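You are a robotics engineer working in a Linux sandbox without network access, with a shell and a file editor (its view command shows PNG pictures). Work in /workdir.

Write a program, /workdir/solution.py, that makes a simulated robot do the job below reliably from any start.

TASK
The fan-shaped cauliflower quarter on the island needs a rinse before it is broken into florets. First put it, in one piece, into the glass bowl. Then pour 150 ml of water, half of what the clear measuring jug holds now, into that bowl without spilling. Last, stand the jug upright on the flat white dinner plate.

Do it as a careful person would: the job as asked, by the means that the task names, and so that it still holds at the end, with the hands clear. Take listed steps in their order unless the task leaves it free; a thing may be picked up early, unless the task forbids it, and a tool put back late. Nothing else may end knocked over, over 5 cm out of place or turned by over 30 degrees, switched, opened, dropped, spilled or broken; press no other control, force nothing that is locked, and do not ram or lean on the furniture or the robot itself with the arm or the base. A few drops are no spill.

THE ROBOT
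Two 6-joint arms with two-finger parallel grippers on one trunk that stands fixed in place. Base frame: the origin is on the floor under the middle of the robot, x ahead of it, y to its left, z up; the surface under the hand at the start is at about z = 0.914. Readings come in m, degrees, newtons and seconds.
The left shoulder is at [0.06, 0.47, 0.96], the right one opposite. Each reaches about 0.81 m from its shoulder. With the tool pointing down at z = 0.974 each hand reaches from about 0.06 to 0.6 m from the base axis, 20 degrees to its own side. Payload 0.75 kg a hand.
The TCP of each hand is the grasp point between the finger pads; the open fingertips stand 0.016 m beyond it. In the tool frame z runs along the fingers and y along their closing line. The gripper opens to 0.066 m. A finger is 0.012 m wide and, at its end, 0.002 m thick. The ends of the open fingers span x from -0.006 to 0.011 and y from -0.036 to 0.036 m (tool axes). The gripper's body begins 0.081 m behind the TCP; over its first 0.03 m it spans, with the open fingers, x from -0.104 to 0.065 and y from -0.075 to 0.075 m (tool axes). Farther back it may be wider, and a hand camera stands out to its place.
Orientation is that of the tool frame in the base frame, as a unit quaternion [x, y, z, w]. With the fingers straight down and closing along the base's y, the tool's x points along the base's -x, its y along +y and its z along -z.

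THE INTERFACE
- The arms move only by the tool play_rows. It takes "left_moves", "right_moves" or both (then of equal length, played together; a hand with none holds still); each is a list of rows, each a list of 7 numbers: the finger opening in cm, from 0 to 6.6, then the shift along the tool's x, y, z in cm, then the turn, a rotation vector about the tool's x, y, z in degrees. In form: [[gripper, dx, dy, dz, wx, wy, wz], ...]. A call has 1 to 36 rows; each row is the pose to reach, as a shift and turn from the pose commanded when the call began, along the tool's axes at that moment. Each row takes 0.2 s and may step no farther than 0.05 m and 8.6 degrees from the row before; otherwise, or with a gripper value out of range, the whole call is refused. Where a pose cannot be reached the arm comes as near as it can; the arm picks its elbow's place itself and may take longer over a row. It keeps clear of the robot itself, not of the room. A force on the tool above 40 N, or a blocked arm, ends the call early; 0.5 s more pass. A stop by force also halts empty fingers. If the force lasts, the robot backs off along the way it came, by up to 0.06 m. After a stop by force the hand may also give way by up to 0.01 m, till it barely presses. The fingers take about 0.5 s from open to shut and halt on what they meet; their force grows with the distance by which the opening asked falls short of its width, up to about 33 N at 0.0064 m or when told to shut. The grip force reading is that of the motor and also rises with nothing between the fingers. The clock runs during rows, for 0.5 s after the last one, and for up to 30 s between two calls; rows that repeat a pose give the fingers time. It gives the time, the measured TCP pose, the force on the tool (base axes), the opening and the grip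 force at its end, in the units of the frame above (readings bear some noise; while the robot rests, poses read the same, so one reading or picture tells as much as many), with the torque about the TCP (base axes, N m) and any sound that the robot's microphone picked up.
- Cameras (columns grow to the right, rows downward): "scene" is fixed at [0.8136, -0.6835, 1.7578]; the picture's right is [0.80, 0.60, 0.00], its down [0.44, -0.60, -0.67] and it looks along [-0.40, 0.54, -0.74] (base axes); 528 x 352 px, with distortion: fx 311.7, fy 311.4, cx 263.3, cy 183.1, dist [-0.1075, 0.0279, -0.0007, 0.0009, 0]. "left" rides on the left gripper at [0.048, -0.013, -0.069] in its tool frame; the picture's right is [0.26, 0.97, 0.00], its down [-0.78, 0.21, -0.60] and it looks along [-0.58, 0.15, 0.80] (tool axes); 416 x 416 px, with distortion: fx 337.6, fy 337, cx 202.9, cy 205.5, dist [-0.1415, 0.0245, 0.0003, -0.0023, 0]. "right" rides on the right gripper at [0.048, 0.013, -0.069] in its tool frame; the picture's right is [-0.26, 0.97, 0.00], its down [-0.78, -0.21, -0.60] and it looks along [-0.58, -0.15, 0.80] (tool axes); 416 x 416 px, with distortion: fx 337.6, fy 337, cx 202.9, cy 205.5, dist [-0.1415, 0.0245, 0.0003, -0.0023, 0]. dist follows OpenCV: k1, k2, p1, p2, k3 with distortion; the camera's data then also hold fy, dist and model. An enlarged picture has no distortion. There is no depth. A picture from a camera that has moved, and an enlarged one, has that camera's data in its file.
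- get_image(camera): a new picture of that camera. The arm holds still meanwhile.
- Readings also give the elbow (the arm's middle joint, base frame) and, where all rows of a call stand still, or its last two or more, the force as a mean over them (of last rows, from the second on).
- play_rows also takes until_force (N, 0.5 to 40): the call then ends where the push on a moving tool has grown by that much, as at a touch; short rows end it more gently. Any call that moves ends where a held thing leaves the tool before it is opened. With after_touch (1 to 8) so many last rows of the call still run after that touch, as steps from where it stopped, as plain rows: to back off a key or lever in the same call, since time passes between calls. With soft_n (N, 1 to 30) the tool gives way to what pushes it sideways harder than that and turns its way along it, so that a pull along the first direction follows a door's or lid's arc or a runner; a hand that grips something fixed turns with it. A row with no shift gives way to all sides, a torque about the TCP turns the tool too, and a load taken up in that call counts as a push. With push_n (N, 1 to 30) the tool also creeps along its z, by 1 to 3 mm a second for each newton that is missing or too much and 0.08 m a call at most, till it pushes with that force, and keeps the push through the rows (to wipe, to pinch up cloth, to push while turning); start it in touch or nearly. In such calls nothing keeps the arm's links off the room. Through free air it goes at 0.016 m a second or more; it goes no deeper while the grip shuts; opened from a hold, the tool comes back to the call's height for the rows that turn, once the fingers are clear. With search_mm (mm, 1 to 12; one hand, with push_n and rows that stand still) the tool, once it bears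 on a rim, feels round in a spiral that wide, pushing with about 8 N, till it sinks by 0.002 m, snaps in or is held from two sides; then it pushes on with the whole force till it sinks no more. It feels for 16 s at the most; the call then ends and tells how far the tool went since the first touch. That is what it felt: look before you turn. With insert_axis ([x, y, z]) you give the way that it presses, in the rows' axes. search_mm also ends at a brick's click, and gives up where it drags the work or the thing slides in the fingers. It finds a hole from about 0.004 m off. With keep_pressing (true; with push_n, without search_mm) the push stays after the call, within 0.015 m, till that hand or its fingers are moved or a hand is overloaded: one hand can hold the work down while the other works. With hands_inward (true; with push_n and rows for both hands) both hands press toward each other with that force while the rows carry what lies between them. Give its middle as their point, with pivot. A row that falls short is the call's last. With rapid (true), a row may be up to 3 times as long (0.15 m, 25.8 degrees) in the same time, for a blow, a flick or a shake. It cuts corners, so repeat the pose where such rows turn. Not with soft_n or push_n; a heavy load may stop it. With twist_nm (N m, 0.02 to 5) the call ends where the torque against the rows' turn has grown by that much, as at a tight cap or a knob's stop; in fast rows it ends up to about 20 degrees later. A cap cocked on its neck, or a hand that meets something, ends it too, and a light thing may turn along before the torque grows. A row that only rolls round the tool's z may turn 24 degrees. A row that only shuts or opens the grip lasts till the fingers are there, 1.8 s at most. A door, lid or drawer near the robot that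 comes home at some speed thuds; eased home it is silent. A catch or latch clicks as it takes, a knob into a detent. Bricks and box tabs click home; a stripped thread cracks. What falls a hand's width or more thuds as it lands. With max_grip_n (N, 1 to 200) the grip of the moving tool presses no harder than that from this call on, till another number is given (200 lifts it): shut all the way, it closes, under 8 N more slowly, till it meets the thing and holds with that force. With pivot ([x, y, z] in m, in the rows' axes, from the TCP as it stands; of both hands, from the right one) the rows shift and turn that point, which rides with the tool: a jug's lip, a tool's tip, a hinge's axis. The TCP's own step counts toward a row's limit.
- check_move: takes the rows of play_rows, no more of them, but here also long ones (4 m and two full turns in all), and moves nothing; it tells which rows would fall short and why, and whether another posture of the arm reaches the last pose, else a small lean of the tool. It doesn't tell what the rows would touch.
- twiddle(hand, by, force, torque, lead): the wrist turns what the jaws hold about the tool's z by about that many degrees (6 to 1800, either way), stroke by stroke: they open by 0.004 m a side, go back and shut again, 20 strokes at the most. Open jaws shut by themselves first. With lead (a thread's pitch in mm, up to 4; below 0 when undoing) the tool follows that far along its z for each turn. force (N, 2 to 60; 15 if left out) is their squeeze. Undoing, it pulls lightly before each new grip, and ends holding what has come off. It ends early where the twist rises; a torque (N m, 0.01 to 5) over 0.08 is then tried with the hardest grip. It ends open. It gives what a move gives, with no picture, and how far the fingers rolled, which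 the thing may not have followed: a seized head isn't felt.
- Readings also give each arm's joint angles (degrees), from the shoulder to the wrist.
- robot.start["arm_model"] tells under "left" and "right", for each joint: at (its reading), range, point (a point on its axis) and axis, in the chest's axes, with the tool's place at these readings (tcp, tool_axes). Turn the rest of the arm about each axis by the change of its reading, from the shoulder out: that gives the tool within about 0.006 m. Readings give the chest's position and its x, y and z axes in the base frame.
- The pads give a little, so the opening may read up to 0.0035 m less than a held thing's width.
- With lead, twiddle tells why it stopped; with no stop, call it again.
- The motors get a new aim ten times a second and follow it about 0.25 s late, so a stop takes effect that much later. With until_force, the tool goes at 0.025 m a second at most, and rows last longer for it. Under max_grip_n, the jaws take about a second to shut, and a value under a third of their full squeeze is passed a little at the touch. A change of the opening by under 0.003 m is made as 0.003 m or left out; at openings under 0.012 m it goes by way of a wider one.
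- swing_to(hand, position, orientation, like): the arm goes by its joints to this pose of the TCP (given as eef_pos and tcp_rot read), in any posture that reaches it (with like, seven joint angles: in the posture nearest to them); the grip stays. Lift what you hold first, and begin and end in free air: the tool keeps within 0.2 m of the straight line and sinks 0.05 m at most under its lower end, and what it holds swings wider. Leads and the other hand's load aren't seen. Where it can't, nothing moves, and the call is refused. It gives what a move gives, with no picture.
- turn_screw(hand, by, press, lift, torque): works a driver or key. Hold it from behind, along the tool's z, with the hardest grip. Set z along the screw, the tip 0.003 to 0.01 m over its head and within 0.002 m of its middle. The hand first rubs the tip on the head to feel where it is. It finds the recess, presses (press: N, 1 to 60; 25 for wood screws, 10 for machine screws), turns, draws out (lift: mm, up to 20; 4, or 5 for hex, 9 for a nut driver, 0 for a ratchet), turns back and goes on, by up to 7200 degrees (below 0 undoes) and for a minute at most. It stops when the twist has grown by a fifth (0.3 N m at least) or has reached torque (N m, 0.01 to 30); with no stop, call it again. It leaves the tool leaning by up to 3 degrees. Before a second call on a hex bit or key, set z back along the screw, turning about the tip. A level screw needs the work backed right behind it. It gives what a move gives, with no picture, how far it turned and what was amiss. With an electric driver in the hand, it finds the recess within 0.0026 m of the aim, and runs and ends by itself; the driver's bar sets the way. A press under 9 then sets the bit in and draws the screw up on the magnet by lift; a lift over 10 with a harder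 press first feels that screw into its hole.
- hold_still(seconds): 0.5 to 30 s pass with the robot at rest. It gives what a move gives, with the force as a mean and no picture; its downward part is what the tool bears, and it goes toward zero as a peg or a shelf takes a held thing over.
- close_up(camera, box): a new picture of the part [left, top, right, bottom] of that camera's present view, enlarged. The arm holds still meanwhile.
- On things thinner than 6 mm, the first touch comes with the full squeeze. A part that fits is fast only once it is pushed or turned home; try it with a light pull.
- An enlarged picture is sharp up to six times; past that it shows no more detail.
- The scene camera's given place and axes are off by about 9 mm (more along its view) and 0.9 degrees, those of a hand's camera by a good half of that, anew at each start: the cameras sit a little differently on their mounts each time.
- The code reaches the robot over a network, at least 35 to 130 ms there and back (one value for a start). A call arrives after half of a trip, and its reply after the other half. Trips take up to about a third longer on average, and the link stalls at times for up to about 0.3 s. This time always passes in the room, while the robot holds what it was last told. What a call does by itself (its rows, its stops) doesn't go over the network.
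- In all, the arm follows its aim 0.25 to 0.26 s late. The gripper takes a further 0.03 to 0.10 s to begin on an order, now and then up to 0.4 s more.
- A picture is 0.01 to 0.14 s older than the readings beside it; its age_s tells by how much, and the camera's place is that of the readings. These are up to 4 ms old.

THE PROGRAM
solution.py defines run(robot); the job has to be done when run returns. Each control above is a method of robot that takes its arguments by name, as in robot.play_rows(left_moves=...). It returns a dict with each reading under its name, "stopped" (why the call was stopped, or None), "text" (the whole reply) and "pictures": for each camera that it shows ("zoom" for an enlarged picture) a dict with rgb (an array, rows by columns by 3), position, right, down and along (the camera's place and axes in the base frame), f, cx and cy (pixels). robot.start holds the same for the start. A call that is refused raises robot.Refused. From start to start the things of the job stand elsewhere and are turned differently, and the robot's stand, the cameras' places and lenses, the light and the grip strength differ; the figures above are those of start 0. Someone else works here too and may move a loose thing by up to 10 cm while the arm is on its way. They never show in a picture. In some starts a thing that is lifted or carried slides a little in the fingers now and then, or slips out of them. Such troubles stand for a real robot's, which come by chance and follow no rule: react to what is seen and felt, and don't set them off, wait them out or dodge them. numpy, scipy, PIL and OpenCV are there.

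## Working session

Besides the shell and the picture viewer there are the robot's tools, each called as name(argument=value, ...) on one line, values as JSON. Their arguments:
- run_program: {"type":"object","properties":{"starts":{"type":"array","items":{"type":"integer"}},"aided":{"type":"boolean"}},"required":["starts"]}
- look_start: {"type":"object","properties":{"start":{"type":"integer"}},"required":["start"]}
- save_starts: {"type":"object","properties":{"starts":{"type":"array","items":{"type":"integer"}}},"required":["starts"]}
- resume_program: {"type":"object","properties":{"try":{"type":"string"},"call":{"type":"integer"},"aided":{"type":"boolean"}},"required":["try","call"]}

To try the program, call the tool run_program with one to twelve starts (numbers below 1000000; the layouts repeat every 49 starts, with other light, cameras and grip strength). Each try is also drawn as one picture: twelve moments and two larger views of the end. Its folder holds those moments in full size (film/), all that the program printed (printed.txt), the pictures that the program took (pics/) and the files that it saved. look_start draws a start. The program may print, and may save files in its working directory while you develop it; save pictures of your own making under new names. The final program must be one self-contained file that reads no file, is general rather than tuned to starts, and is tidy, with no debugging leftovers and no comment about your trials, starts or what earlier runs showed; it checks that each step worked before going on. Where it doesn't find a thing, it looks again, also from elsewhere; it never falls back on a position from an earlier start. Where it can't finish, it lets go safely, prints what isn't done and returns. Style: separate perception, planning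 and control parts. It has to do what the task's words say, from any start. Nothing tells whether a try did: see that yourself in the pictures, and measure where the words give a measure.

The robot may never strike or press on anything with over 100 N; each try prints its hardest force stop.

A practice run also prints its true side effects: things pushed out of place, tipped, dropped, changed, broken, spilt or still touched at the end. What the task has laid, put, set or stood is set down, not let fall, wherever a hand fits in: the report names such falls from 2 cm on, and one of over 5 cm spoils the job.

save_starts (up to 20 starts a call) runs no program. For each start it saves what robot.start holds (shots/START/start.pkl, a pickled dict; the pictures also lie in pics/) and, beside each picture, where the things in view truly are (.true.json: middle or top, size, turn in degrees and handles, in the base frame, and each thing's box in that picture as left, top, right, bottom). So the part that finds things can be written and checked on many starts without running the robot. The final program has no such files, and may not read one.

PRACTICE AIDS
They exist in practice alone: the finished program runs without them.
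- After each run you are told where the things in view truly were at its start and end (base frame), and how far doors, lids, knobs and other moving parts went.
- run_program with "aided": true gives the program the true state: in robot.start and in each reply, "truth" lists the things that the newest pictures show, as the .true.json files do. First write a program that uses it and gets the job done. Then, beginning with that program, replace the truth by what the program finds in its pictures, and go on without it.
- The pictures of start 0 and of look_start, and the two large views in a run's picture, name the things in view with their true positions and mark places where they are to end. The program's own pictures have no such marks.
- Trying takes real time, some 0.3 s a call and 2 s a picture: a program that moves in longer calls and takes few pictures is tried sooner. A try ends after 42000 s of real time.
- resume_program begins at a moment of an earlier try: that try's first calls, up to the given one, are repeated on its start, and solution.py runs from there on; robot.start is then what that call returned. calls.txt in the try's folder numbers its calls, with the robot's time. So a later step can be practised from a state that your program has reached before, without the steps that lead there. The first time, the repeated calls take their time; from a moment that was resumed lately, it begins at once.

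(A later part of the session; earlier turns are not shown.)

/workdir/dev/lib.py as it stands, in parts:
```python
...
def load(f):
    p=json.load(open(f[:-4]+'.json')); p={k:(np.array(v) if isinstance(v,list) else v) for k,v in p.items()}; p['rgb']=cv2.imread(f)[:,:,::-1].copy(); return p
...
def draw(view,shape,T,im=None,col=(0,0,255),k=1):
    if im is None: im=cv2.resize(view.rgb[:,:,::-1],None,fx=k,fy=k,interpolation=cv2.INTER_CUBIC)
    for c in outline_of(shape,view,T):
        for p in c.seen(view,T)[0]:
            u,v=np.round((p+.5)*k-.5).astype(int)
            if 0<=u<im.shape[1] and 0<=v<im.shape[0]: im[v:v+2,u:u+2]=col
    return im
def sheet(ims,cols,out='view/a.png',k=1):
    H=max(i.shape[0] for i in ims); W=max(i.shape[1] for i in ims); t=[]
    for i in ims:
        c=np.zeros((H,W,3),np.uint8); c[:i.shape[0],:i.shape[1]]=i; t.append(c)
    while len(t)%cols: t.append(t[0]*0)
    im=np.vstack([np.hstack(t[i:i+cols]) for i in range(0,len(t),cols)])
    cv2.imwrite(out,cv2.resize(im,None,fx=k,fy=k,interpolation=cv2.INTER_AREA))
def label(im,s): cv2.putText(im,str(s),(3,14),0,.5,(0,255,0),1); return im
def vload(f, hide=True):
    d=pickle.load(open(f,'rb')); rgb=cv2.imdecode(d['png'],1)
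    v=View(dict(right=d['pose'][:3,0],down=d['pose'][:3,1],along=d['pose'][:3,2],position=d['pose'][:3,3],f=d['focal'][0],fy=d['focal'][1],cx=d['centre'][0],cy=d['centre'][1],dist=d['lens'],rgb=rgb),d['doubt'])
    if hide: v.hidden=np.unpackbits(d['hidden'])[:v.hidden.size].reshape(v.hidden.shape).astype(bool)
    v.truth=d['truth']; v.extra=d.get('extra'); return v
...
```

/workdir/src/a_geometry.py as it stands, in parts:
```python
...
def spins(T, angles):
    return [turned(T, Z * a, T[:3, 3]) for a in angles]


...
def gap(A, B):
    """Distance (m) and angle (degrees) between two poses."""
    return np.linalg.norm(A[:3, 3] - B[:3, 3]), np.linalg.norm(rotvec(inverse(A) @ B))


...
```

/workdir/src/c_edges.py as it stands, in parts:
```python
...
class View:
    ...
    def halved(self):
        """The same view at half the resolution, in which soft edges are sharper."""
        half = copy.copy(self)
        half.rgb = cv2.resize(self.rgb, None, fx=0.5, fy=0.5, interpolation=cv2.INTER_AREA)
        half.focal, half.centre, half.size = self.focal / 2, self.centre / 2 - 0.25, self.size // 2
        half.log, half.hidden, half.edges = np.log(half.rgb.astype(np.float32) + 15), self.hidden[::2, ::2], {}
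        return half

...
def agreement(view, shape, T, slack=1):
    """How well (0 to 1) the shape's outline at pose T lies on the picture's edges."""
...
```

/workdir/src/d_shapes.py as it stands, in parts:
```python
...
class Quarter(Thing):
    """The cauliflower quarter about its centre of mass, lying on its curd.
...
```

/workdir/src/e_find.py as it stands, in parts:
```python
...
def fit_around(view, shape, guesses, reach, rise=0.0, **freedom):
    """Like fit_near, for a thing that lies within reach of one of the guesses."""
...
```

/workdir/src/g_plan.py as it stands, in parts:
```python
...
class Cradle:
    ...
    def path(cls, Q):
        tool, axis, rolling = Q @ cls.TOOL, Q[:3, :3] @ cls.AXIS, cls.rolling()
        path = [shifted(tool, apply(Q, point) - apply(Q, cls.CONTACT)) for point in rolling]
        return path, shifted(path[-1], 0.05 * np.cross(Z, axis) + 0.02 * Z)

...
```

View /workdir/view/a.png

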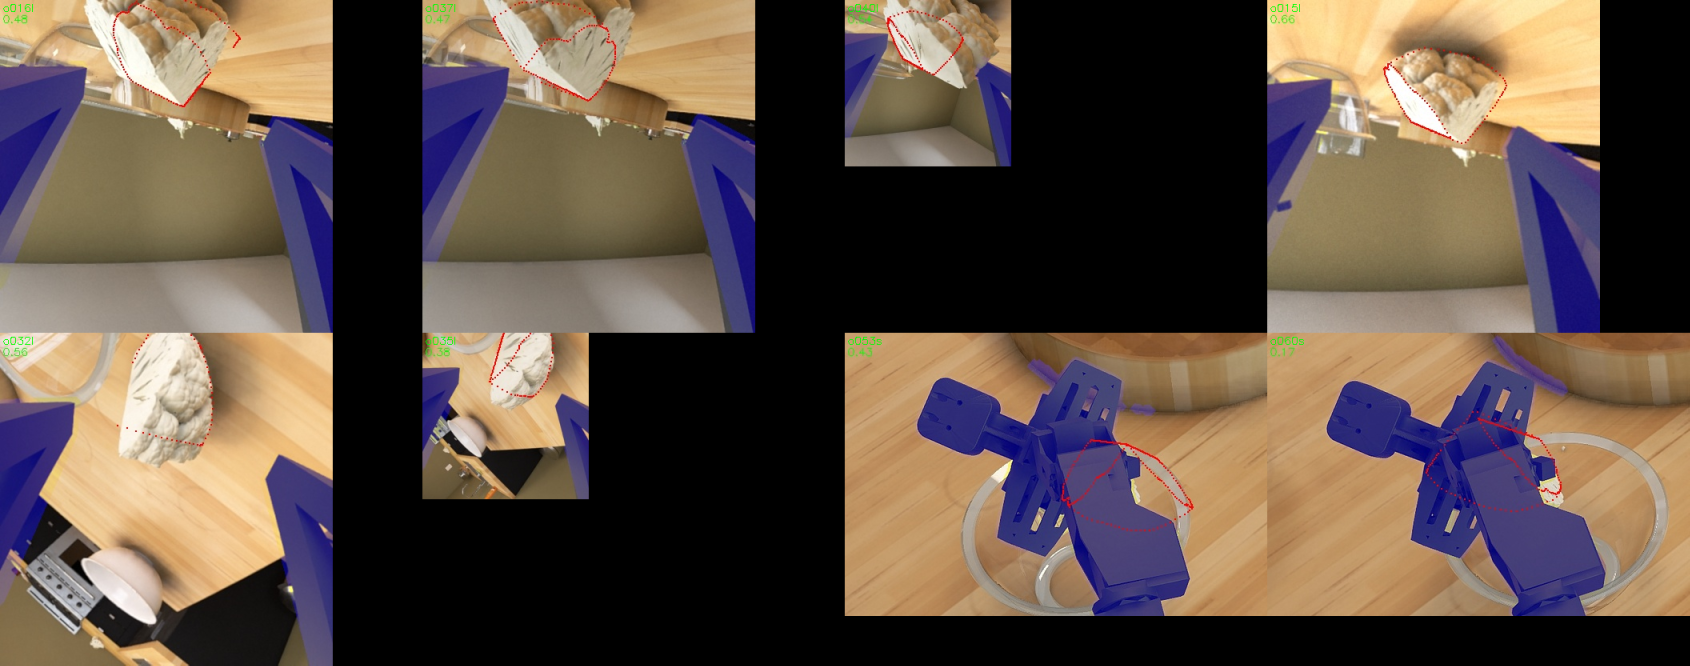

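```bash
cd /workdir && cat > dev/t_first.py <<'EOF'
exec(open('dev/lib.py').read())
import re,os,time
def cases():
    for run in sorted(glob.glob('runs/03[1-9]_*')+glob.glob('runs/0[4-9]*')):
        if not os.path.exists(run+'/log.txt'): continue
        log=open(run+'/log.txt').read()
        for m in list(re.finditer(r'choose (\w+).*?fit (\d+[lr]) Quarter',log,re.S))[:3]:
            t=m.group(2); name,g,r=pickle.load(open(f'{run}/f{t}_1.pkl','rb'))
            yield run[5:],t,m.group(1),vload(f'{run}/v{t}.pkl'),g,r
def new(v,g):
    return fit_around(v.halved(),Quarter.outline,spins(g,(0,-4,4)),0.05,lean=1.0,spin=2.0)
if __name__=='__main__':
    ims=[]
    for run,t,k,v,g,r in cases():
        t0=time.time(); s,T=new(v,g); d=gap(T,r[1])
        print(run,t,k[0],f'{r[0]:.2f}>{agreement(v,Quarter.outline,T):.2f} ({s:.2f}) {d[0]*1000:.0f}mm {d[1]:.0f}d', end=' | ')
        if d[0]>.007: ims.append(label(draw(v,Quarter.outline,T),f'{run} {t} {s:.2f}'))
    if ims: sheet(ims[:15],5,k=.75)
EOF
python3 dev/t_first.py
```

```text
031_start0 015l C 0.62>0.65 (0.77) 9mm 7d | 031_start0 033l P 0.70>0.64 (0.82) 6mm 1d | 031_start22 016l C 0.65>0.64 (0.77) 1mm 0d | 031_start22 033l P 0.64>0.62 (0.72) 2mm 2d | 031_start24 015l C 0.60>0.57 (0.76) 10mm 7d | 031_start24 032l P 0.64>0.60 (0.77) 1mm 2d | 031_start47 015l C 0.68>0.65 (0.80) 3mm 1d | 031_start47 035l P 0.51>0.52 (0.67) 1mm 2d | 033_start0 015l C 0.60>0.62 (0.77) 10mm 7d | 033_start0 034l P 0.66>0.64 (0.80) 4mm 1d | 033_start14 015l C 0.56>0.58 (0.72) 1mm 1d | 033_start14 032l P 0.48>0.48 (0.61) 1mm 2d | 033_start14 049l P 0.39>0.40 (0.53) 3mm 2d | 033_start24 015l C 0.60>0.57 (0.76) 11mm 7d | 033_start24 033l P 0.60>0.57 (0.74) 1mm 1d | 033_start47 015l C 0.69>0.65 (0.82) 3mm 1d | 033_start47 033l P 0.51>0.48 (0.68) 2mm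 3d | 034_start14 015l C 0.60>0.60 (0.73) 0mm 0d | 034_start14 032l P 0.49>0.48 (0.62) 1mm 1d | 034_start14 081l P 0.43>0.42 (0.57) 1mm 2d | 034_start20 015l C 0.66>0.62 (0.80) 3mm 1d | 034_start20 030l C 0.68>0.65 (0.79) 1mm 1d | 034_start20 048l P 0.55>0.54 (0.70) 2mm 2d | 034_start23 015l C 0.73>0.70 (0.82) 2mm 1d | 034_start23 033l P 0.64>0.62 (0.75) 3mm 2d | 034_start25 016l C 0.48>0.64 (0.82) 44mm 14d | 034_start25 037l C 0.47>0.58 (0.78) 64mm 13d | 034_start32 015l C 0.66>0.61 (0.79) 2mm 1d | 034_start32 032l P 0.56>0.55 (0.67) 9mm 18d | 034_start32 055l C 0.61>0.60 (0.71) 17mm 8d | 034_start41 016l C 0.61>0.63 (0.76) 13mm 6d | 034_start41 033l P 0.63>0.61 (0.74) 3mm 1d | 
```

```bash
cd /workdir; ls src dev; wc -l src/*.py
```

```text
dev:
base.py
bowlfit.py
dbg.py
e1.py
e2.py
e3.py
e4.py
e5.py
e6.py
e7.py
e8.py
e9.py
ed.py
faceA.png
faceB.png
faceT.png
fing.py
gsearch.py
gsearch2.py
hull.npz
j.py
jugfit.pkl
jugfit.py
lg.sh
lib.py
mk.sh
mkd.sh
near.py
pick.py
planes.pkl
planes.py
q.py
qm.pkl
qm2.py
qmodel.py
recon.pkl
recon.py
recon2.pkl
recon2.py
sheet.py
surf.npz
t_first.py
t_pitch.py
t_routes.py
tile.py
views.pkl
x1.py
x2.py
x3.py
x4.py
x5.py
x6.py

src:
a_geometry.py
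c_edges.py
d_shapes.py
e_find.py
ee_cameras.py
f_arm.py
g_plan.py
h_control.py
i_workspace.py
j_job.py
  132 src/a_geometry.py
  246 src/c_edges.py
  216 src/d_shapes.py
  113 src/e_find.py
   49 src/ee_cameras.py
  186 src/f_arm.py
  338 src/g_plan.py
  183 src/h_control.py
  188 src/i_workspace.py
  452 src/j_job.py
 2103 total
```

```bash
cd /workdir; cat src/a_geometry.py src/c_edges.py src/d_shapes.py
```

```text
import collections
import contextlib
import copy
import heapq
import itertools

import cv2
import numpy as np
from scipy import ndimage
from scipy.spatial.transform import Rotation

# ----------------------------------------------------------------------------
# Geometry
# ----------------------------------------------------------------------------

X, Y, Z = np.eye(3)
TABLE = 0.914
PORTION = 150.0


def unit(v):
    v = np.asarray(v, float)
    return v / (np.linalg.norm(v, axis=-1, keepdims=True) + 1e-12)


def heading(deg):
    """Level unit vector(s) at the given bearing."""
    a = np.radians(deg)
    return np.stack([np.cos(a), np.sin(a), np.zeros_like(a)], -1)


def bearing(v):
    return float(np.degrees(np.arctan2(v[1], v[0])))


def wrap(deg):
    return (deg + 180.0) % 360.0 - 180.0


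def rotation(rotvec_deg):
    return cv2.Rodrigues(np.radians(np.asarray(rotvec_deg, float)))[0]


def rotvec(matrix):
    return Rotation.from_matrix(matrix[:3, :3]).as_rotvec(degrees=True)


def pose(turn=np.eye(3), place=(0, 0, 0)):
    T = np.eye(4)
    T[:3, :3], T[:3, 3] = turn, place
    return T


def inverse(T):
    return np.linalg.inv(T)


def apply(T, points):
    return np.asarray(points, float) @ T[:3, :3].T + T[:3, 3]


def frame(z_axis, y_axis, place):
    """The pose with this z axis whose y axis is nearest to the given one."""
    z = unit(z_axis)
    y = unit(y_axis - z * np.dot(y_axis, z))
    return pose(np.column_stack([np.cross(y, z), y, z]), place)


def aimed(towards, pitch, place):
    """The tool pointing at a bearing and pitched down, its fingers closing level."""
    ahead = heading(towards)
    return frame(ahead * np.cos(np.radians(pitch)) - Z * np.sin(np.radians(pitch)), np.cross(Z, ahead), place)


def shifted(T, by):
    return pose(T[:3, :3], T[:3, 3] + by)


def backed(T, distance):
    """The tool pose drawn back along its own fingers."""
    return shifted(T, -distance * T[:3, 2])


def turned(T, rotvec_deg, centre):
    R = rotation(rotvec_deg)
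    return pose(R @ T[:3, :3], centre + R @ (T[:3, 3] - centre))


def spins(T, angles):
    return [turned(T, Z * a, T[:3, 3]) for a in angles]


def upright_turn(T):
    """The shortest turn from upright to the lean of T."""
    return pose(rotation(unit(np.cross(Z, T[:3, 2])) * tilt_of(T)))


def standing(place, yaw=0.0, height=TABLE):
    return pose(rotation(Z * yaw), (place[0], place[1], height))


def yaw_of(T):
    return bearing(T[:3, 0])


def tilt_of(T):
    return float(np.degrees(np.arccos(np.clip(T[2, 2], -1, 1))))


def gap(A, B):
    """Distance (m) and angle (degrees) between two poses."""
    return np.linalg.norm(A[:3, 3] - B[:3, 3]), np.linalg.norm(rotvec(inverse(A) @ B))


def level_distance(a, b):
    return float(np.hypot(a[0] - b[0], a[1] - b[1]))


def between(A, B, step, turn):
    """Poses after A up to B, at most step (m) and turn (degrees) apart."""
    distance, angle = gap(A, B)
    count = max(1, int(np.ceil(max(distance / step, angle / turn))))
    spin = rotvec(inverse(A) @ B)
    return [pose(A[:3, :3] @ rotation(spin * s), A[:3, 3] + (B[:3, 3] - A[:3, 3]) * s)
            for s in np.arange(1, count + 1) / count]


def through(poses, step, turn):
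    """The path from the first pose through the others, in short steps."""
    return poses[:1] + [T for A, B in zip(poses, poses[1:]) for T in between(A, B, step, turn)]


# ----------------------------------------------------------------------------
# Perception: pictures, and outlines fitted to their edges
# ----------------------------------------------------------------------------

# What an edge looks like: the mix of log colour channels that falls when it is
# crossed outwards, or None for any step or thin line.
PALE = (-0.7, 0.0, 1.0)
DARK = (-1.0, 0.0, 0.0)
LINE = None


class View:
    """A picture with its camera; doubt is how far the camera's height (m) and tilt (degrees) may be off."""

    def __init__(self, picture, doubt=(0.009, 1.0)):
        self.doubt = doubt
        axes = np.column_stack([picture[k] for k in ("right", "down", "along")])
        self.pose = pose(Rotation.from_matrix(axes).as_matrix(), picture["position"])
        self.focal = np.array([picture["f"], picture.get("fy", picture["f"])], float)
        self.centre = np.array([picture["cx"], picture["cy"]], float)
        self.lens = np.array(picture.get("dist", np.zeros(5)), float)
        self.rgb = np.asarray(picture["rgb"])
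        self.size = np.array(self.rgb.shape[1::-1])
        self.log = cv2.GaussianBlur(np.log(self.rgb.astype(np.float32) + 15), (0, 0), 0.6)
        self.hidden = np.zeros(self.rgb.shape[:2], bool)
        self.edges = {}

    @property
    def eye(self):
        return self.pose[:3, 3]

    def halved(self):
        """The same view at half the resolution, in which soft edges are sharper."""
        half = copy.copy(self)
        half.rgb = cv2.resize(self.rgb, None, fx=0.5, fy=0.5, interpolation=cv2.INTER_AREA)
        half.focal, half.centre, half.size = self.focal / 2, self.centre / 2 - 0.25, self.size // 2
        half.log, half.hidden, half.edges = np.log(half.rgb.astype(np.float32) + 15), self.hidden[::2, ::2], {}
        return half

    def project(self, points):
        local = apply(inverse(self.pose), points)
        depth = np.maximum(local[..., 2], 1e-3)
        x, y = local[..., 0] / depth, local[..., 1] / depth
        k1, k2, p1, p2 = self.lens[:4]
        r2 = np.minimum(x * x + y * y, 2.0)
        scale = 1 + k1 * r2 + k2 * r2 * r2
        u = x * scale + 2 * p1 * x * y + p2 * (r2 + 2 * x * x)
        v = y * scale + p1 * (r2 + 2 * y * y) + 2 * p2 * x * y
        return np.stack([u, v], -1) * self.focal + self.centre

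    def hide_arm(self, balls):
        """Disregard what is dark in and around the balls that cover an arm."""
        discs = np.zeros(self.hidden.shape, np.uint8)
        for ball in balls[apply(inverse(self.pose), balls[:, :3])[:, 2] > 0.05]:
            u, v = np.clip(self.project(ball[:3]), -5000, 5000).astype(int).tolist()
            cv2.circle(discs, (u, v), int(self.scale(ball[:3]) * (ball[3] + 0.02)), 1, -1)
        dark = ndimage.binary_opening((discs > 0) & (self.log.max(axis=2) < np.log(110)), iterations=2)
        self.hidden |= ndimage.binary_dilation(dark, iterations=4)

    def hide_solid(self, corners):
        """Disregard the part of the picture that a convex solid covers."""
        cover = np.zeros(self.hidden.shape, np.uint8)
        cv2.fillConvexPoly(cover, cv2.convexHull(self.project(corners).astype(np.int32)), 1)
        self.hidden |= ndimage.binary_dilation(cover, iterations=5)

    def scale(self, point):
        """Pixels to the metre at a point."""
        return self.focal[0] / max((point - self.eye) @ self.pose[:3, 2], 0.02)

    def frames(self, pixels, margin=2):
        return np.all((pixels > margin) & (pixels < self.size - 1 - margin), axis=-1)

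    def shows(self, pixels):
        u, v = np.moveaxis(np.clip(pixels, 0, self.size - 1).astype(int), -1, 0)
        return self.frames(pixels) & ~self.hidden[v, u]

    def sample(self, pixels, image=None):
        image = self.log if image is None else image
        grid = pixels.reshape(len(pixels), -1, 2).astype(np.float32)
        values = cv2.remap(image, grid, None, cv2.INTER_LINEAR, borderMode=cv2.BORDER_REPLICATE)
        return values.reshape(pixels.shape[:-1] + image.shape[2:])

    def edge_profiles(self, pixels, normals, kind, reach):
        """Edge strength (0 to 1) at each offset from -reach to reach along the normals."""
        across = np.arange(-reach - 4, reach + 5)
        line = pixels[:, None] + across[None, :, None] * normals[:, None]
        sideways = normals[:, None, ::-1] * (1, -1)
        strip = np.mean([self.sample(line + s * sideways) for s in (-3, -1.5, 0, 1.5, 3)], axis=0)
        if kind is LINE:
            slope = ndimage.gaussian_filter1d(strip, 0.8, axis=1, order=1)
            bend = ndimage.correlate1d(strip, [-0.3, -0.15, 0.9, -0.15, -0.3], axis=1)
            energy = np.sqrt(np.mean(slope ** 2 + bend ** 2, axis=2))
            half = 0.025
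        else:
            energy = np.maximum(-ndimage.gaussian_filter1d(strip @ kind, 0.8, axis=1, order=1), 0)
            half = 0.04
        crest = energy / (ndimage.maximum_filter1d(energy, 5, axis=1) + 1e-9)
        strength = energy ** 2 / (energy ** 2 + half ** 2) * crest ** 4
        return (strength * self.shows(line))[:, 4:-4]

    def edge_maps(self, kind, slack):
        """For each of 12 directions of the normal, how clearly such an edge passes within slack pixels."""
        if kind not in self.edges:
            image = self.log if kind is LINE else self.log @ np.float32(kind)[:, None]
            du, dv, duu, duv, dvv = (ndimage.gaussian_filter(image, (0.7, 0.7, 0), order=order) for order in
                                     ((0, 1, 0), (1, 0, 0), (0, 2, 0), (1, 1, 0), (2, 0, 0)))
            maps = []
            for c, s, _ in heading(np.arange(12) * 30.0).astype(np.float32):
                stroke = np.zeros((7, 7), np.float32)
                for k in np.linspace(-3, 3, 13):
                    stroke[round(3 + k * c), round(3 - k * s)] += 1 / 13
                slope = cv2.filter2D(c * du + s * dv, -1, stroke)
                if kind is LINE:
                    bend = cv2.filter2D(c * c * duu + 2 * c * s * duv + s * s * dvv, -1, stroke)
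                    power = np.mean(slope ** 2 + bend ** 2, axis=2) / 0.025 ** 2
                else:
                    power = np.minimum(slope, 0) ** 2 / 0.04 ** 2
                maps.append(power / (power + 1) * ~self.hidden)
            self.edges[kind] = maps
        disc = cv2.getStructuringElement(cv2.MORPH_ELLIPSE, (2 * slack + 1,) * 2)
        maps = np.array([cv2.dilate(m, disc) for m in self.edges[kind]])
        return maps - 0.35 * (np.roll(maps, 3, axis=0) + np.roll(maps, -3, axis=0))


class Curve:
    """Points on an edge, each with the edge's direction and a direction that leads outwards."""

    def __init__(self, points, along, outward, kind):
        self.points, self.along, self.outward, self.kind = points, along, outward, kind

    @classmethod
    def through(cls, corners, inside, kind, spacing=0.003):
        """The polyline through the corners; inside is a point on its inner side."""
        corners = np.asarray(corners, float)
        points, along = [], []
        for a, b in zip(corners, corners[1:]):
            count = max(1, round(np.linalg.norm(b - a) / spacing))
            points += [a + (b - a) * (i + 0.5) / count for i in range(count)]
            along += [unit(b - a)] * count
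        return cls(np.array(points), np.array(along), unit(np.array(points) - inside), kind)

    @classmethod
    def ring(cls, radius, height, kind, count=72):
        outward = heading(np.arange(count) * 360 / count)
        points = outward * np.reshape(radius, (-1, 1)) + Z * height
        return cls(points, unit(np.roll(points, -1, 0) - np.roll(points, 1, 0)), outward, kind)

    def part(self, keep, outward=None):
        outward = self.outward[keep] if outward is None else np.tile(outward, (keep.sum(), 1))
        return Curve(self.points[keep], self.along[keep], outward, self.kind)

    def tube(self, eye, axis, half_along_axis, half_across):
        """The two edges that the eye sees of a bar of oval section which follows this curve."""
        sideways = unit(np.cross(self.along, eye - self.points))
        across = np.cross(self.along, axis)
        edge = ((sideways @ axis)[:, None] * axis * half_along_axis ** 2
                + np.sum(sideways * across, axis=1, keepdims=True) * across * half_across ** 2)
        edge /= np.sqrt(np.sum(edge * sideways, axis=1, keepdims=True))
        return [Curve(self.points + s * edge, self.along, s * sideways, self.kind) for s in (-1, 1)]

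    def seen(self, view, T):
        """Pixels and outward normals of the curve on a thing at pose T."""
        pixels, ahead, out = view.project(apply(T, [self.points, self.points + 1e-4 * self.along,
                                                    self.points + 1e-4 * self.outward]))
        normals = unit(ahead - pixels)[:, ::-1] * (1, -1)
        flip = np.sum(normals * (out - pixels), axis=1) < 0
        return pixels, np.where(flip[:, None], -normals, normals)


def outline_of(shape, view, T):
    return shape(apply(inverse(T), view.eye))


def agreement(view, shape, T, slack=1):
    """How well (0 to 1) the shape's outline at pose T lies on the picture's edges."""
    total = count = 0
    for curve in outline_of(shape, view, T):
        pixels, normals = curve.seen(view, T)
        total += view.edge_profiles(pixels, normals, curve.kind, slack).max(axis=1).sum()
        count += np.where(view.shows(pixels), 1.0, 0.3).sum()
    return total / max(count, 1)


def align(view, shape, placed, spread, widest):
    """Pull an outline onto the picture's edges, searching ever more narrowly from widest pixels down.

    placed(x) is the thing's pose for the unknowns x, expected at 0 with the given spread.
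    """
    spread = np.asarray(spread, float)
    x = np.zeros(len(spread))
    for width in (w for w in (12, 10, 8, 6, 4, 3, 2, 1.5, 1, 1) if w <= widest):
        T = placed(x * spread)
        nudged = [placed((x + 0.01 * e) * spread) for e in np.eye(len(x))]
        offsets = np.arange(-int(3 * width), int(3 * width) + 1)
        slopes, profiles = [], []
        for curve in outline_of(shape, view, T):
            pixels, normals = curve.seen(view, T)
            moved = view.project(np.array([apply(N, curve.points) for N in nudged])) - pixels
            slopes.append(np.sum(moved * normals, axis=2).T / 0.01)
            profiles.append(view.edge_profiles(pixels, normals, curve.kind, offsets[-1]))
        slope, profile = np.vstack(slopes), np.vstack(profiles)
        step = np.zeros(len(x))
        for _ in range(5):
            pull = profile * np.exp(-0.5 * ((offsets - (slope @ step)[:, None]) / width) ** 2)
            mass = pull.sum(axis=1) + 1e-9
            weight = 0.3 * mass / (mass + 0.3) / width ** 2
            target = pull @ offsets / mass
            step = np.linalg.solve(slope.T @ (slope * weight[:, None]) + np.eye(len(x)),
                                   slope.T @ (weight * target) - x)
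        x = x + step
    return placed(x * spread)


def scan(view, shape, guesses, reach, step, keep):
    """Slide each guessed pose over a level grid; the best places, well apart, come first."""
    middle = apply(guesses[0], np.vstack([c.points for c in outline_of(shape, view, guesses[0])]).mean(axis=0))
    slack = max(1, round(0.6 * step * view.scale(middle)))
    xs, ys = (np.arange(-r, r + step / 2, step) for r in np.broadcast_to(reach, 2))
    grid = np.stack(np.broadcast_arrays(xs[:, None], ys, 0.0), -1).reshape(-1, 3)
    grid = grid[view.frames(view.project(middle + grid), -0.3 * view.size[1])]
    tiles = np.round(grid / 0.2) @ (1000, 1, 0)
    scores, maps = np.zeros((len(guesses), len(grid))), {}
    for (i, guess), tile in itertools.product(enumerate(guesses), np.unique(tiles)):
        shifts = grid[tiles == tile]
        T = shifted(guess, shifts.mean(axis=0))
        total = count = 0
        for curve in outline_of(shape, view, T):
            if curve.kind not in maps:
                maps[curve.kind] = view.edge_maps(curve.kind, slack)
            normals = curve.seen(view, T)[1][::2]
            direction = np.round(np.arctan2(normals[:, 1], normals[:, 0]) * 6 / np.pi).astype(int) % 12
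            pixels = view.project(apply(guess, curve.points[::2]) + shifts[:, None])
            u, v = np.moveaxis(np.clip(pixels + 0.5, 0, view.size - 1).astype(int), -1, 0)
            shown = view.shows(pixels)
            total = total + np.sum(maps[curve.kind][direction, v, u] * shown, axis=1)
            count = count + np.sum(np.where(shown, 1.0, 0.4), axis=1)
        scores[i, tiles == tile] = total / count
    found = []
    while len(found) < keep and scores.size and scores.max() > 0:
        i, j = np.unravel_index(scores.argmax(), scores.shape)
        found.append((scores[i, j], shifted(guesses[i], grid[j])))
        alike = np.array([gap(guesses[i], g)[1] < 25 for g in guesses])
        scores[np.ix_(alike, np.linalg.norm(grid - grid[j], axis=1) < 4 * step)] = 0
    return found


# ----------------------------------------------------------------------------
# Perception: the shapes of the things
# ----------------------------------------------------------------------------


def finger_outline(_eye):
    """The open fingers as their own camera sees them (tool frame)."""
    corners = np.array([(10.7, 42.9, 0), (8.3, 32.9, 16), (-3, 33.5, 16), (-9.7, 33.5, -25)]) / 1000
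    return [Curve.through(corners * (1, side, 1), np.array([0.003, side * 0.037, 0]), DARK, 0.0012)
            for side in (-1, 1)]


def finger_solids(opening):
    """The corners of the two fingers (tool frame)."""
    corners = np.array([(8.3, 0, 16), (-3, 0, 16), (-9.7, 0, -25), (-14, 0, -50), (10.7, 10, 0), (15, 26, -26),
                        (5, 40, -50)]) / 1000
    return [(corners + Y * opening / 2) * (1, side, 1) for side in (-1, 1)]


class Thing:
    """A kind of thing: its outline, the cone that covers it (SOLID) and the ball that shows all of it (SIZE)."""

    SOLID = SIZE = None

    @classmethod
    def resting(cls, T):
        """The pose on the table that is nearest to T."""
        return standing(T[:3, 3])

    @classmethod
    def middle(cls, T):
        return apply(T, Z * cls.SOLID[2] / 2)

    @classmethod
    def search(cls, place, _level):
        """The poses and the outline with which to look for it in a wide picture."""
        return [standing(place)], cls.outline


class Quarter(Thing):
    """The cauliflower quarter about its centre of mass, lying on its curd.

    Two fan-shaped cut faces and the flat coring cut between them, over a round curd.
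    It also rests propped on its broad end, with the floret at its narrow end raised.
    """

    HEIGHT = 0.038
    PROPPED, PROPPED_HEIGHT = rotation((50.1, 18.2, -0.6)), 0.047
    SOLID = (0.06, 0.065, 0.12)
    SIZE = 0.08
    RIMS = [np.array(rim) / 1000 for rim in (
        [(48, -31, 40), (56, -32, 29), (62, -30, 18), (65, -24, 7), (66, -17, -3), (61, -4, -11),
         (57, 6, -15), (51, 16, -16), (45, 20, -12), (44, 26, -17), (41, 32, -20), (29, 46, -16),
         (20, 53, -11), (12, 57, -3), (7, 56, 6), (0, 65, 8), (-9, 73, 12), (-15, 73, 21), (-23, 69, 36)],
        [(-23, 69, 36), (-30, 68, 29), (-36, 65, 22), (-41, 57, 15), (-45, 47, 9), (-44, 38, 8),
         (-50, 37, 3), (-54, 32, -3), (-57, 21, -9), (-60, 12, -13), (-58, 2, -13), (-55, -3, -11),
         (-57, -10, -14), (-55, -24, -15), (-50, -37, -12), (-43, -48, -7), (-35, -51, 1),
         (-30, -57, 5), (-21, -60, 14), (-13, -59, 22), (-9, -55, 27)],
        [(-9, -55, 27), (0, -53, 29), (10, -47, 32), (20, -45, 34), (29, -41, 36), (41, -39, 38),
         (48, -31, 40)])]
    NORMALS = unit([(0.717, 0.520, 0.464), (-0.714, -0.130, 0.688), (-0.181, -0.093, 0.979)])
    OFFSETS = np.array([0.0370, 0.0323, 0.0335])
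    CURD = np.array([
        (15, -29, -35), (-22, 22, -33), (-20, -19, -38), (6, 31, -33), (-29, -36, -31), (16, -48, 2),
        (-36, 14, -32), (-33, -55, -6), (-37, 56, 5), (22, -50, 14), (-40, 20, -28), (25, 32, -29),
        (-4, 60, -6), (-46, -38, -20), (-7, 5, -38), (-48, -13, -23), (28, 41, -22)]) / 1000
    POINTS = np.vstack([CURD] + RIMS)
    RIM_CURVES = [Curve.through(rim, rim.mean(axis=0), PALE) for rim in RIMS]

    @classmethod
    def propped(cls, T):
        return tilt_of(T) > 25

    @classmethod
    def resting(cls, T):
        return pose(T[:3, :3], (*T[:2, 3], TABLE + (cls.PROPPED_HEIGHT if cls.propped(T) else cls.HEIGHT)))

    @classmethod
    def middle(cls, T):
        return T[:3, 3]

    @classmethod
    def search(cls, place, _level):
        return [T for turn in (np.eye(3), cls.PROPPED)
                for T in spins(cls.resting(pose(turn, place)), range(0, 360, 30))], cls.outline

    @classmethod
    def outline(cls, eye):
        facing = (cls.NORMALS @ eye - cls.OFFSETS) / np.linalg.norm(eye) > 0.1
        curves = list(itertools.compress(cls.RIM_CURVES, facing))
        for fan, rim in zip(facing, cls.RIMS[:2]):
            if fan != facing[2]:
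                curves.append(Curve.through(rim[[0, -1]], np.zeros(3), PALE))
        if facing[0] and facing[2]:
            curves.append(Curve.through(cls.RIMS[0][[0, -1]], np.zeros(3), LINE))
        local = apply(inverse(frame(-eye, np.roll(eye, 1) + X, eye)), cls.POINTS)
        hull = cv2.convexHull((local[:, :2] / local[:, 2:]).astype(np.float32), returnPoints=False).ravel()
        on_seen_rim = np.concatenate([np.zeros(len(cls.CURD), bool)]
                                     + [np.full(len(rim), f) for rim, f in zip(cls.RIMS, facing)])
        for pair in zip(hull, np.roll(hull, 1)):
            ends = cls.POINTS[list(pair)]
            if not on_seen_rim[list(pair)].all() and np.linalg.norm(ends[0] - ends[1]) < 0.08:
                curves.append(Curve.through(ends, np.zeros(3), PALE, 0.005))
        return curves


class Bowl(Thing):
    """The glass bowl about the middle of its foot: a thick rim above a foot ring."""

    RIM, FOOT = Curve.ring(0.0993, 0.091, PALE), Curve.ring(0.0444, 0.0048, PALE, 36)
    INSIDE = ((0.0, 0.04, 0.055, 0.068, 0.081, 0.093), (0.009, 0.009, 0.017, 0.032, 0.058, 0.094))
    SOLID = (0.075, 0.106, 0.1)
    SIZE = 0.11

    @classmethod
    def outline(cls, eye):
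        return cls.RIM.tube(eye, Z, 0.0028, 0.006) + cls.FOOT.tube(eye, Z, 0.0005, 0.0068)


class Plate(Thing):
    FLOOR, FLOOR_RADIUS = 0.008, 0.077
    EDGES = [Curve.ring(0.135, 0.024, PALE, 90), Curve.ring(FLOOR_RADIUS, 0.0064, LINE, 24)]
    SOLID = (0.135, 0.135, 0.026)
    SIZE = 0.14

    @classmethod
    def outline(cls, _eye):
        return cls.EDGES


class Block(Thing):
    """The round chopping block, which only has to be kept clear of."""

    EDGES = [Curve.ring(0.202, 0.079, LINE, 120)]
    SOLID = (0.205, 0.205, 0.082)
    SIZE = 0.21

    @classmethod
    def outline(cls, _eye):
        return cls.EDGES


class Jug(Thing):
    """The measuring jug about the middle of its base, with x towards the handle."""

    FOOT, TOP, HEIGHT = 0.0517, 0.060, 0.1434
    LIP = np.array([-0.0723, 0, HEIGHT])
    HANDLE = 0.0965
    FLOOR, BORE, FLARE = 0.0024, 0.049, 0.042
    SOLID = (0.053, 0.065, 0.145)
    SIZE = 0.1
    RIM = Curve.ring(TOP + 0.0123 * np.exp(-((np.arange(72) * 5 - 180) / 16) ** 2), HEIGHT, LINE)
    BAR = Curve.through([(TOP, 0, 0.1286)]
                        + [(0.0794 + 0.018 * np.sin(a), 0, 0.1104 + 0.018 * np.cos(a))
                           for a in np.radians(np.arange(0, 91, 15))]
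                        + [(0.0946, 0, 0.031)], np.zeros(3), LINE, 0.004)
    BAR_SECTION = (0.0094, 0.005)
    BALLS = np.array([(*(heading(a) * r + Z * z), 0.01) for a in range(0, 360, 30)
                      for r, z in ((0.042, 0.01), (0.044, 0.04), (0.046, 0.07), (0.05, 0.134))]
                     + [(0.095, 0, 0.04, 0.01), (0.095, 0, 0.08, 0.01), (-0.062, 0, 0.134, 0.01)])

    @classmethod
    def resting(cls, T):
        return standing(T[:3, 3], yaw_of(T))

    @classmethod
    def search(cls, place, level):
        rim = Curve.ring(cls.TOP, cls.HEIGHT, LINE, 48)
        return [standing(place)], lambda eye: [rim] + cls.walls(eye) + cls.water(eye, level)

    @classmethod
    def bottom(cls, eye):
        """The near edges of the base and of the floor inside; the far ones are bent by the water."""
        rings = Curve.ring(cls.FOOT, 0.001, LINE), Curve.ring(cls.BORE, cls.FLOOR, LINE)
        return [ring.part(ring.outward @ unit(eye * (1, 1, 0)) > least) for ring, least in zip(rings, (0, 0.35))]

    @classmethod
    def walls(cls, eye):
        slope = (cls.TOP - cls.FOOT) / cls.HEIGHT
        aside = np.degrees(np.arccos(np.clip((cls.FOOT + slope * eye[2]) / np.hypot(*eye[:2]), -1, 1)))
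        return cls.bottom(eye) + [Curve.through([heading(bearing(eye) + s * aside) * (cls.FOOT + slope * z) + Z * z
                                                 for z in (0, 0.115)], Z * 0.05, LINE, 0.005) for s in (-1, 1)]

    @classmethod
    def outline(cls, eye):
        return [cls.RIM] + cls.walls(eye) + cls.BAR.tube(eye, Y, *cls.BAR_SECTION)

    @classmethod
    def water(cls, eye, level):
        """The darker band that the water's side shows: its upper edge and its near lower edge."""
        top = Curve.ring(cls.BORE + cls.FLARE * (level - cls.FLOOR), level, DARK)
        near = top.outward @ unit(eye * (1, 1, 0))
        return [top.part(np.abs(near) > 0.35, Z), Curve.ring(cls.BORE, cls.FLOOR, DARK).part(near > 0.35, -Z)]

    @classmethod
    def shore(cls, level):
        """The outline, about its own middle, of the line where water of this depth meets the near and far wall."""
        ring = Curve.ring(cls.BORE + cls.FLARE * (level - cls.FLOOR), 0, LINE)
        return lambda eye: [ring.part(np.abs(ring.outward @ unit(eye * (1, 1, 0))) > 0.35)]

    @classmethod
    def filled(cls, level):
        return lambda eye: cls.outline(eye) + cls.water(eye, level)

    @classmethod
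    def volume(cls, level):
        """The millilitres in the upright jug at this height of the water's surface."""
        depth = level - cls.FLOOR
        return float(np.pi * (cls.BORE + cls.FLARE * depth / 2) ** 2 * depth * 1e6)

    @classmethod
    def level(cls, volume):
        levels = np.linspace(cls.FLOOR, cls.HEIGHT, 50)
        return float(np.interp(volume, [cls.volume(h) for h in levels], levels))
```

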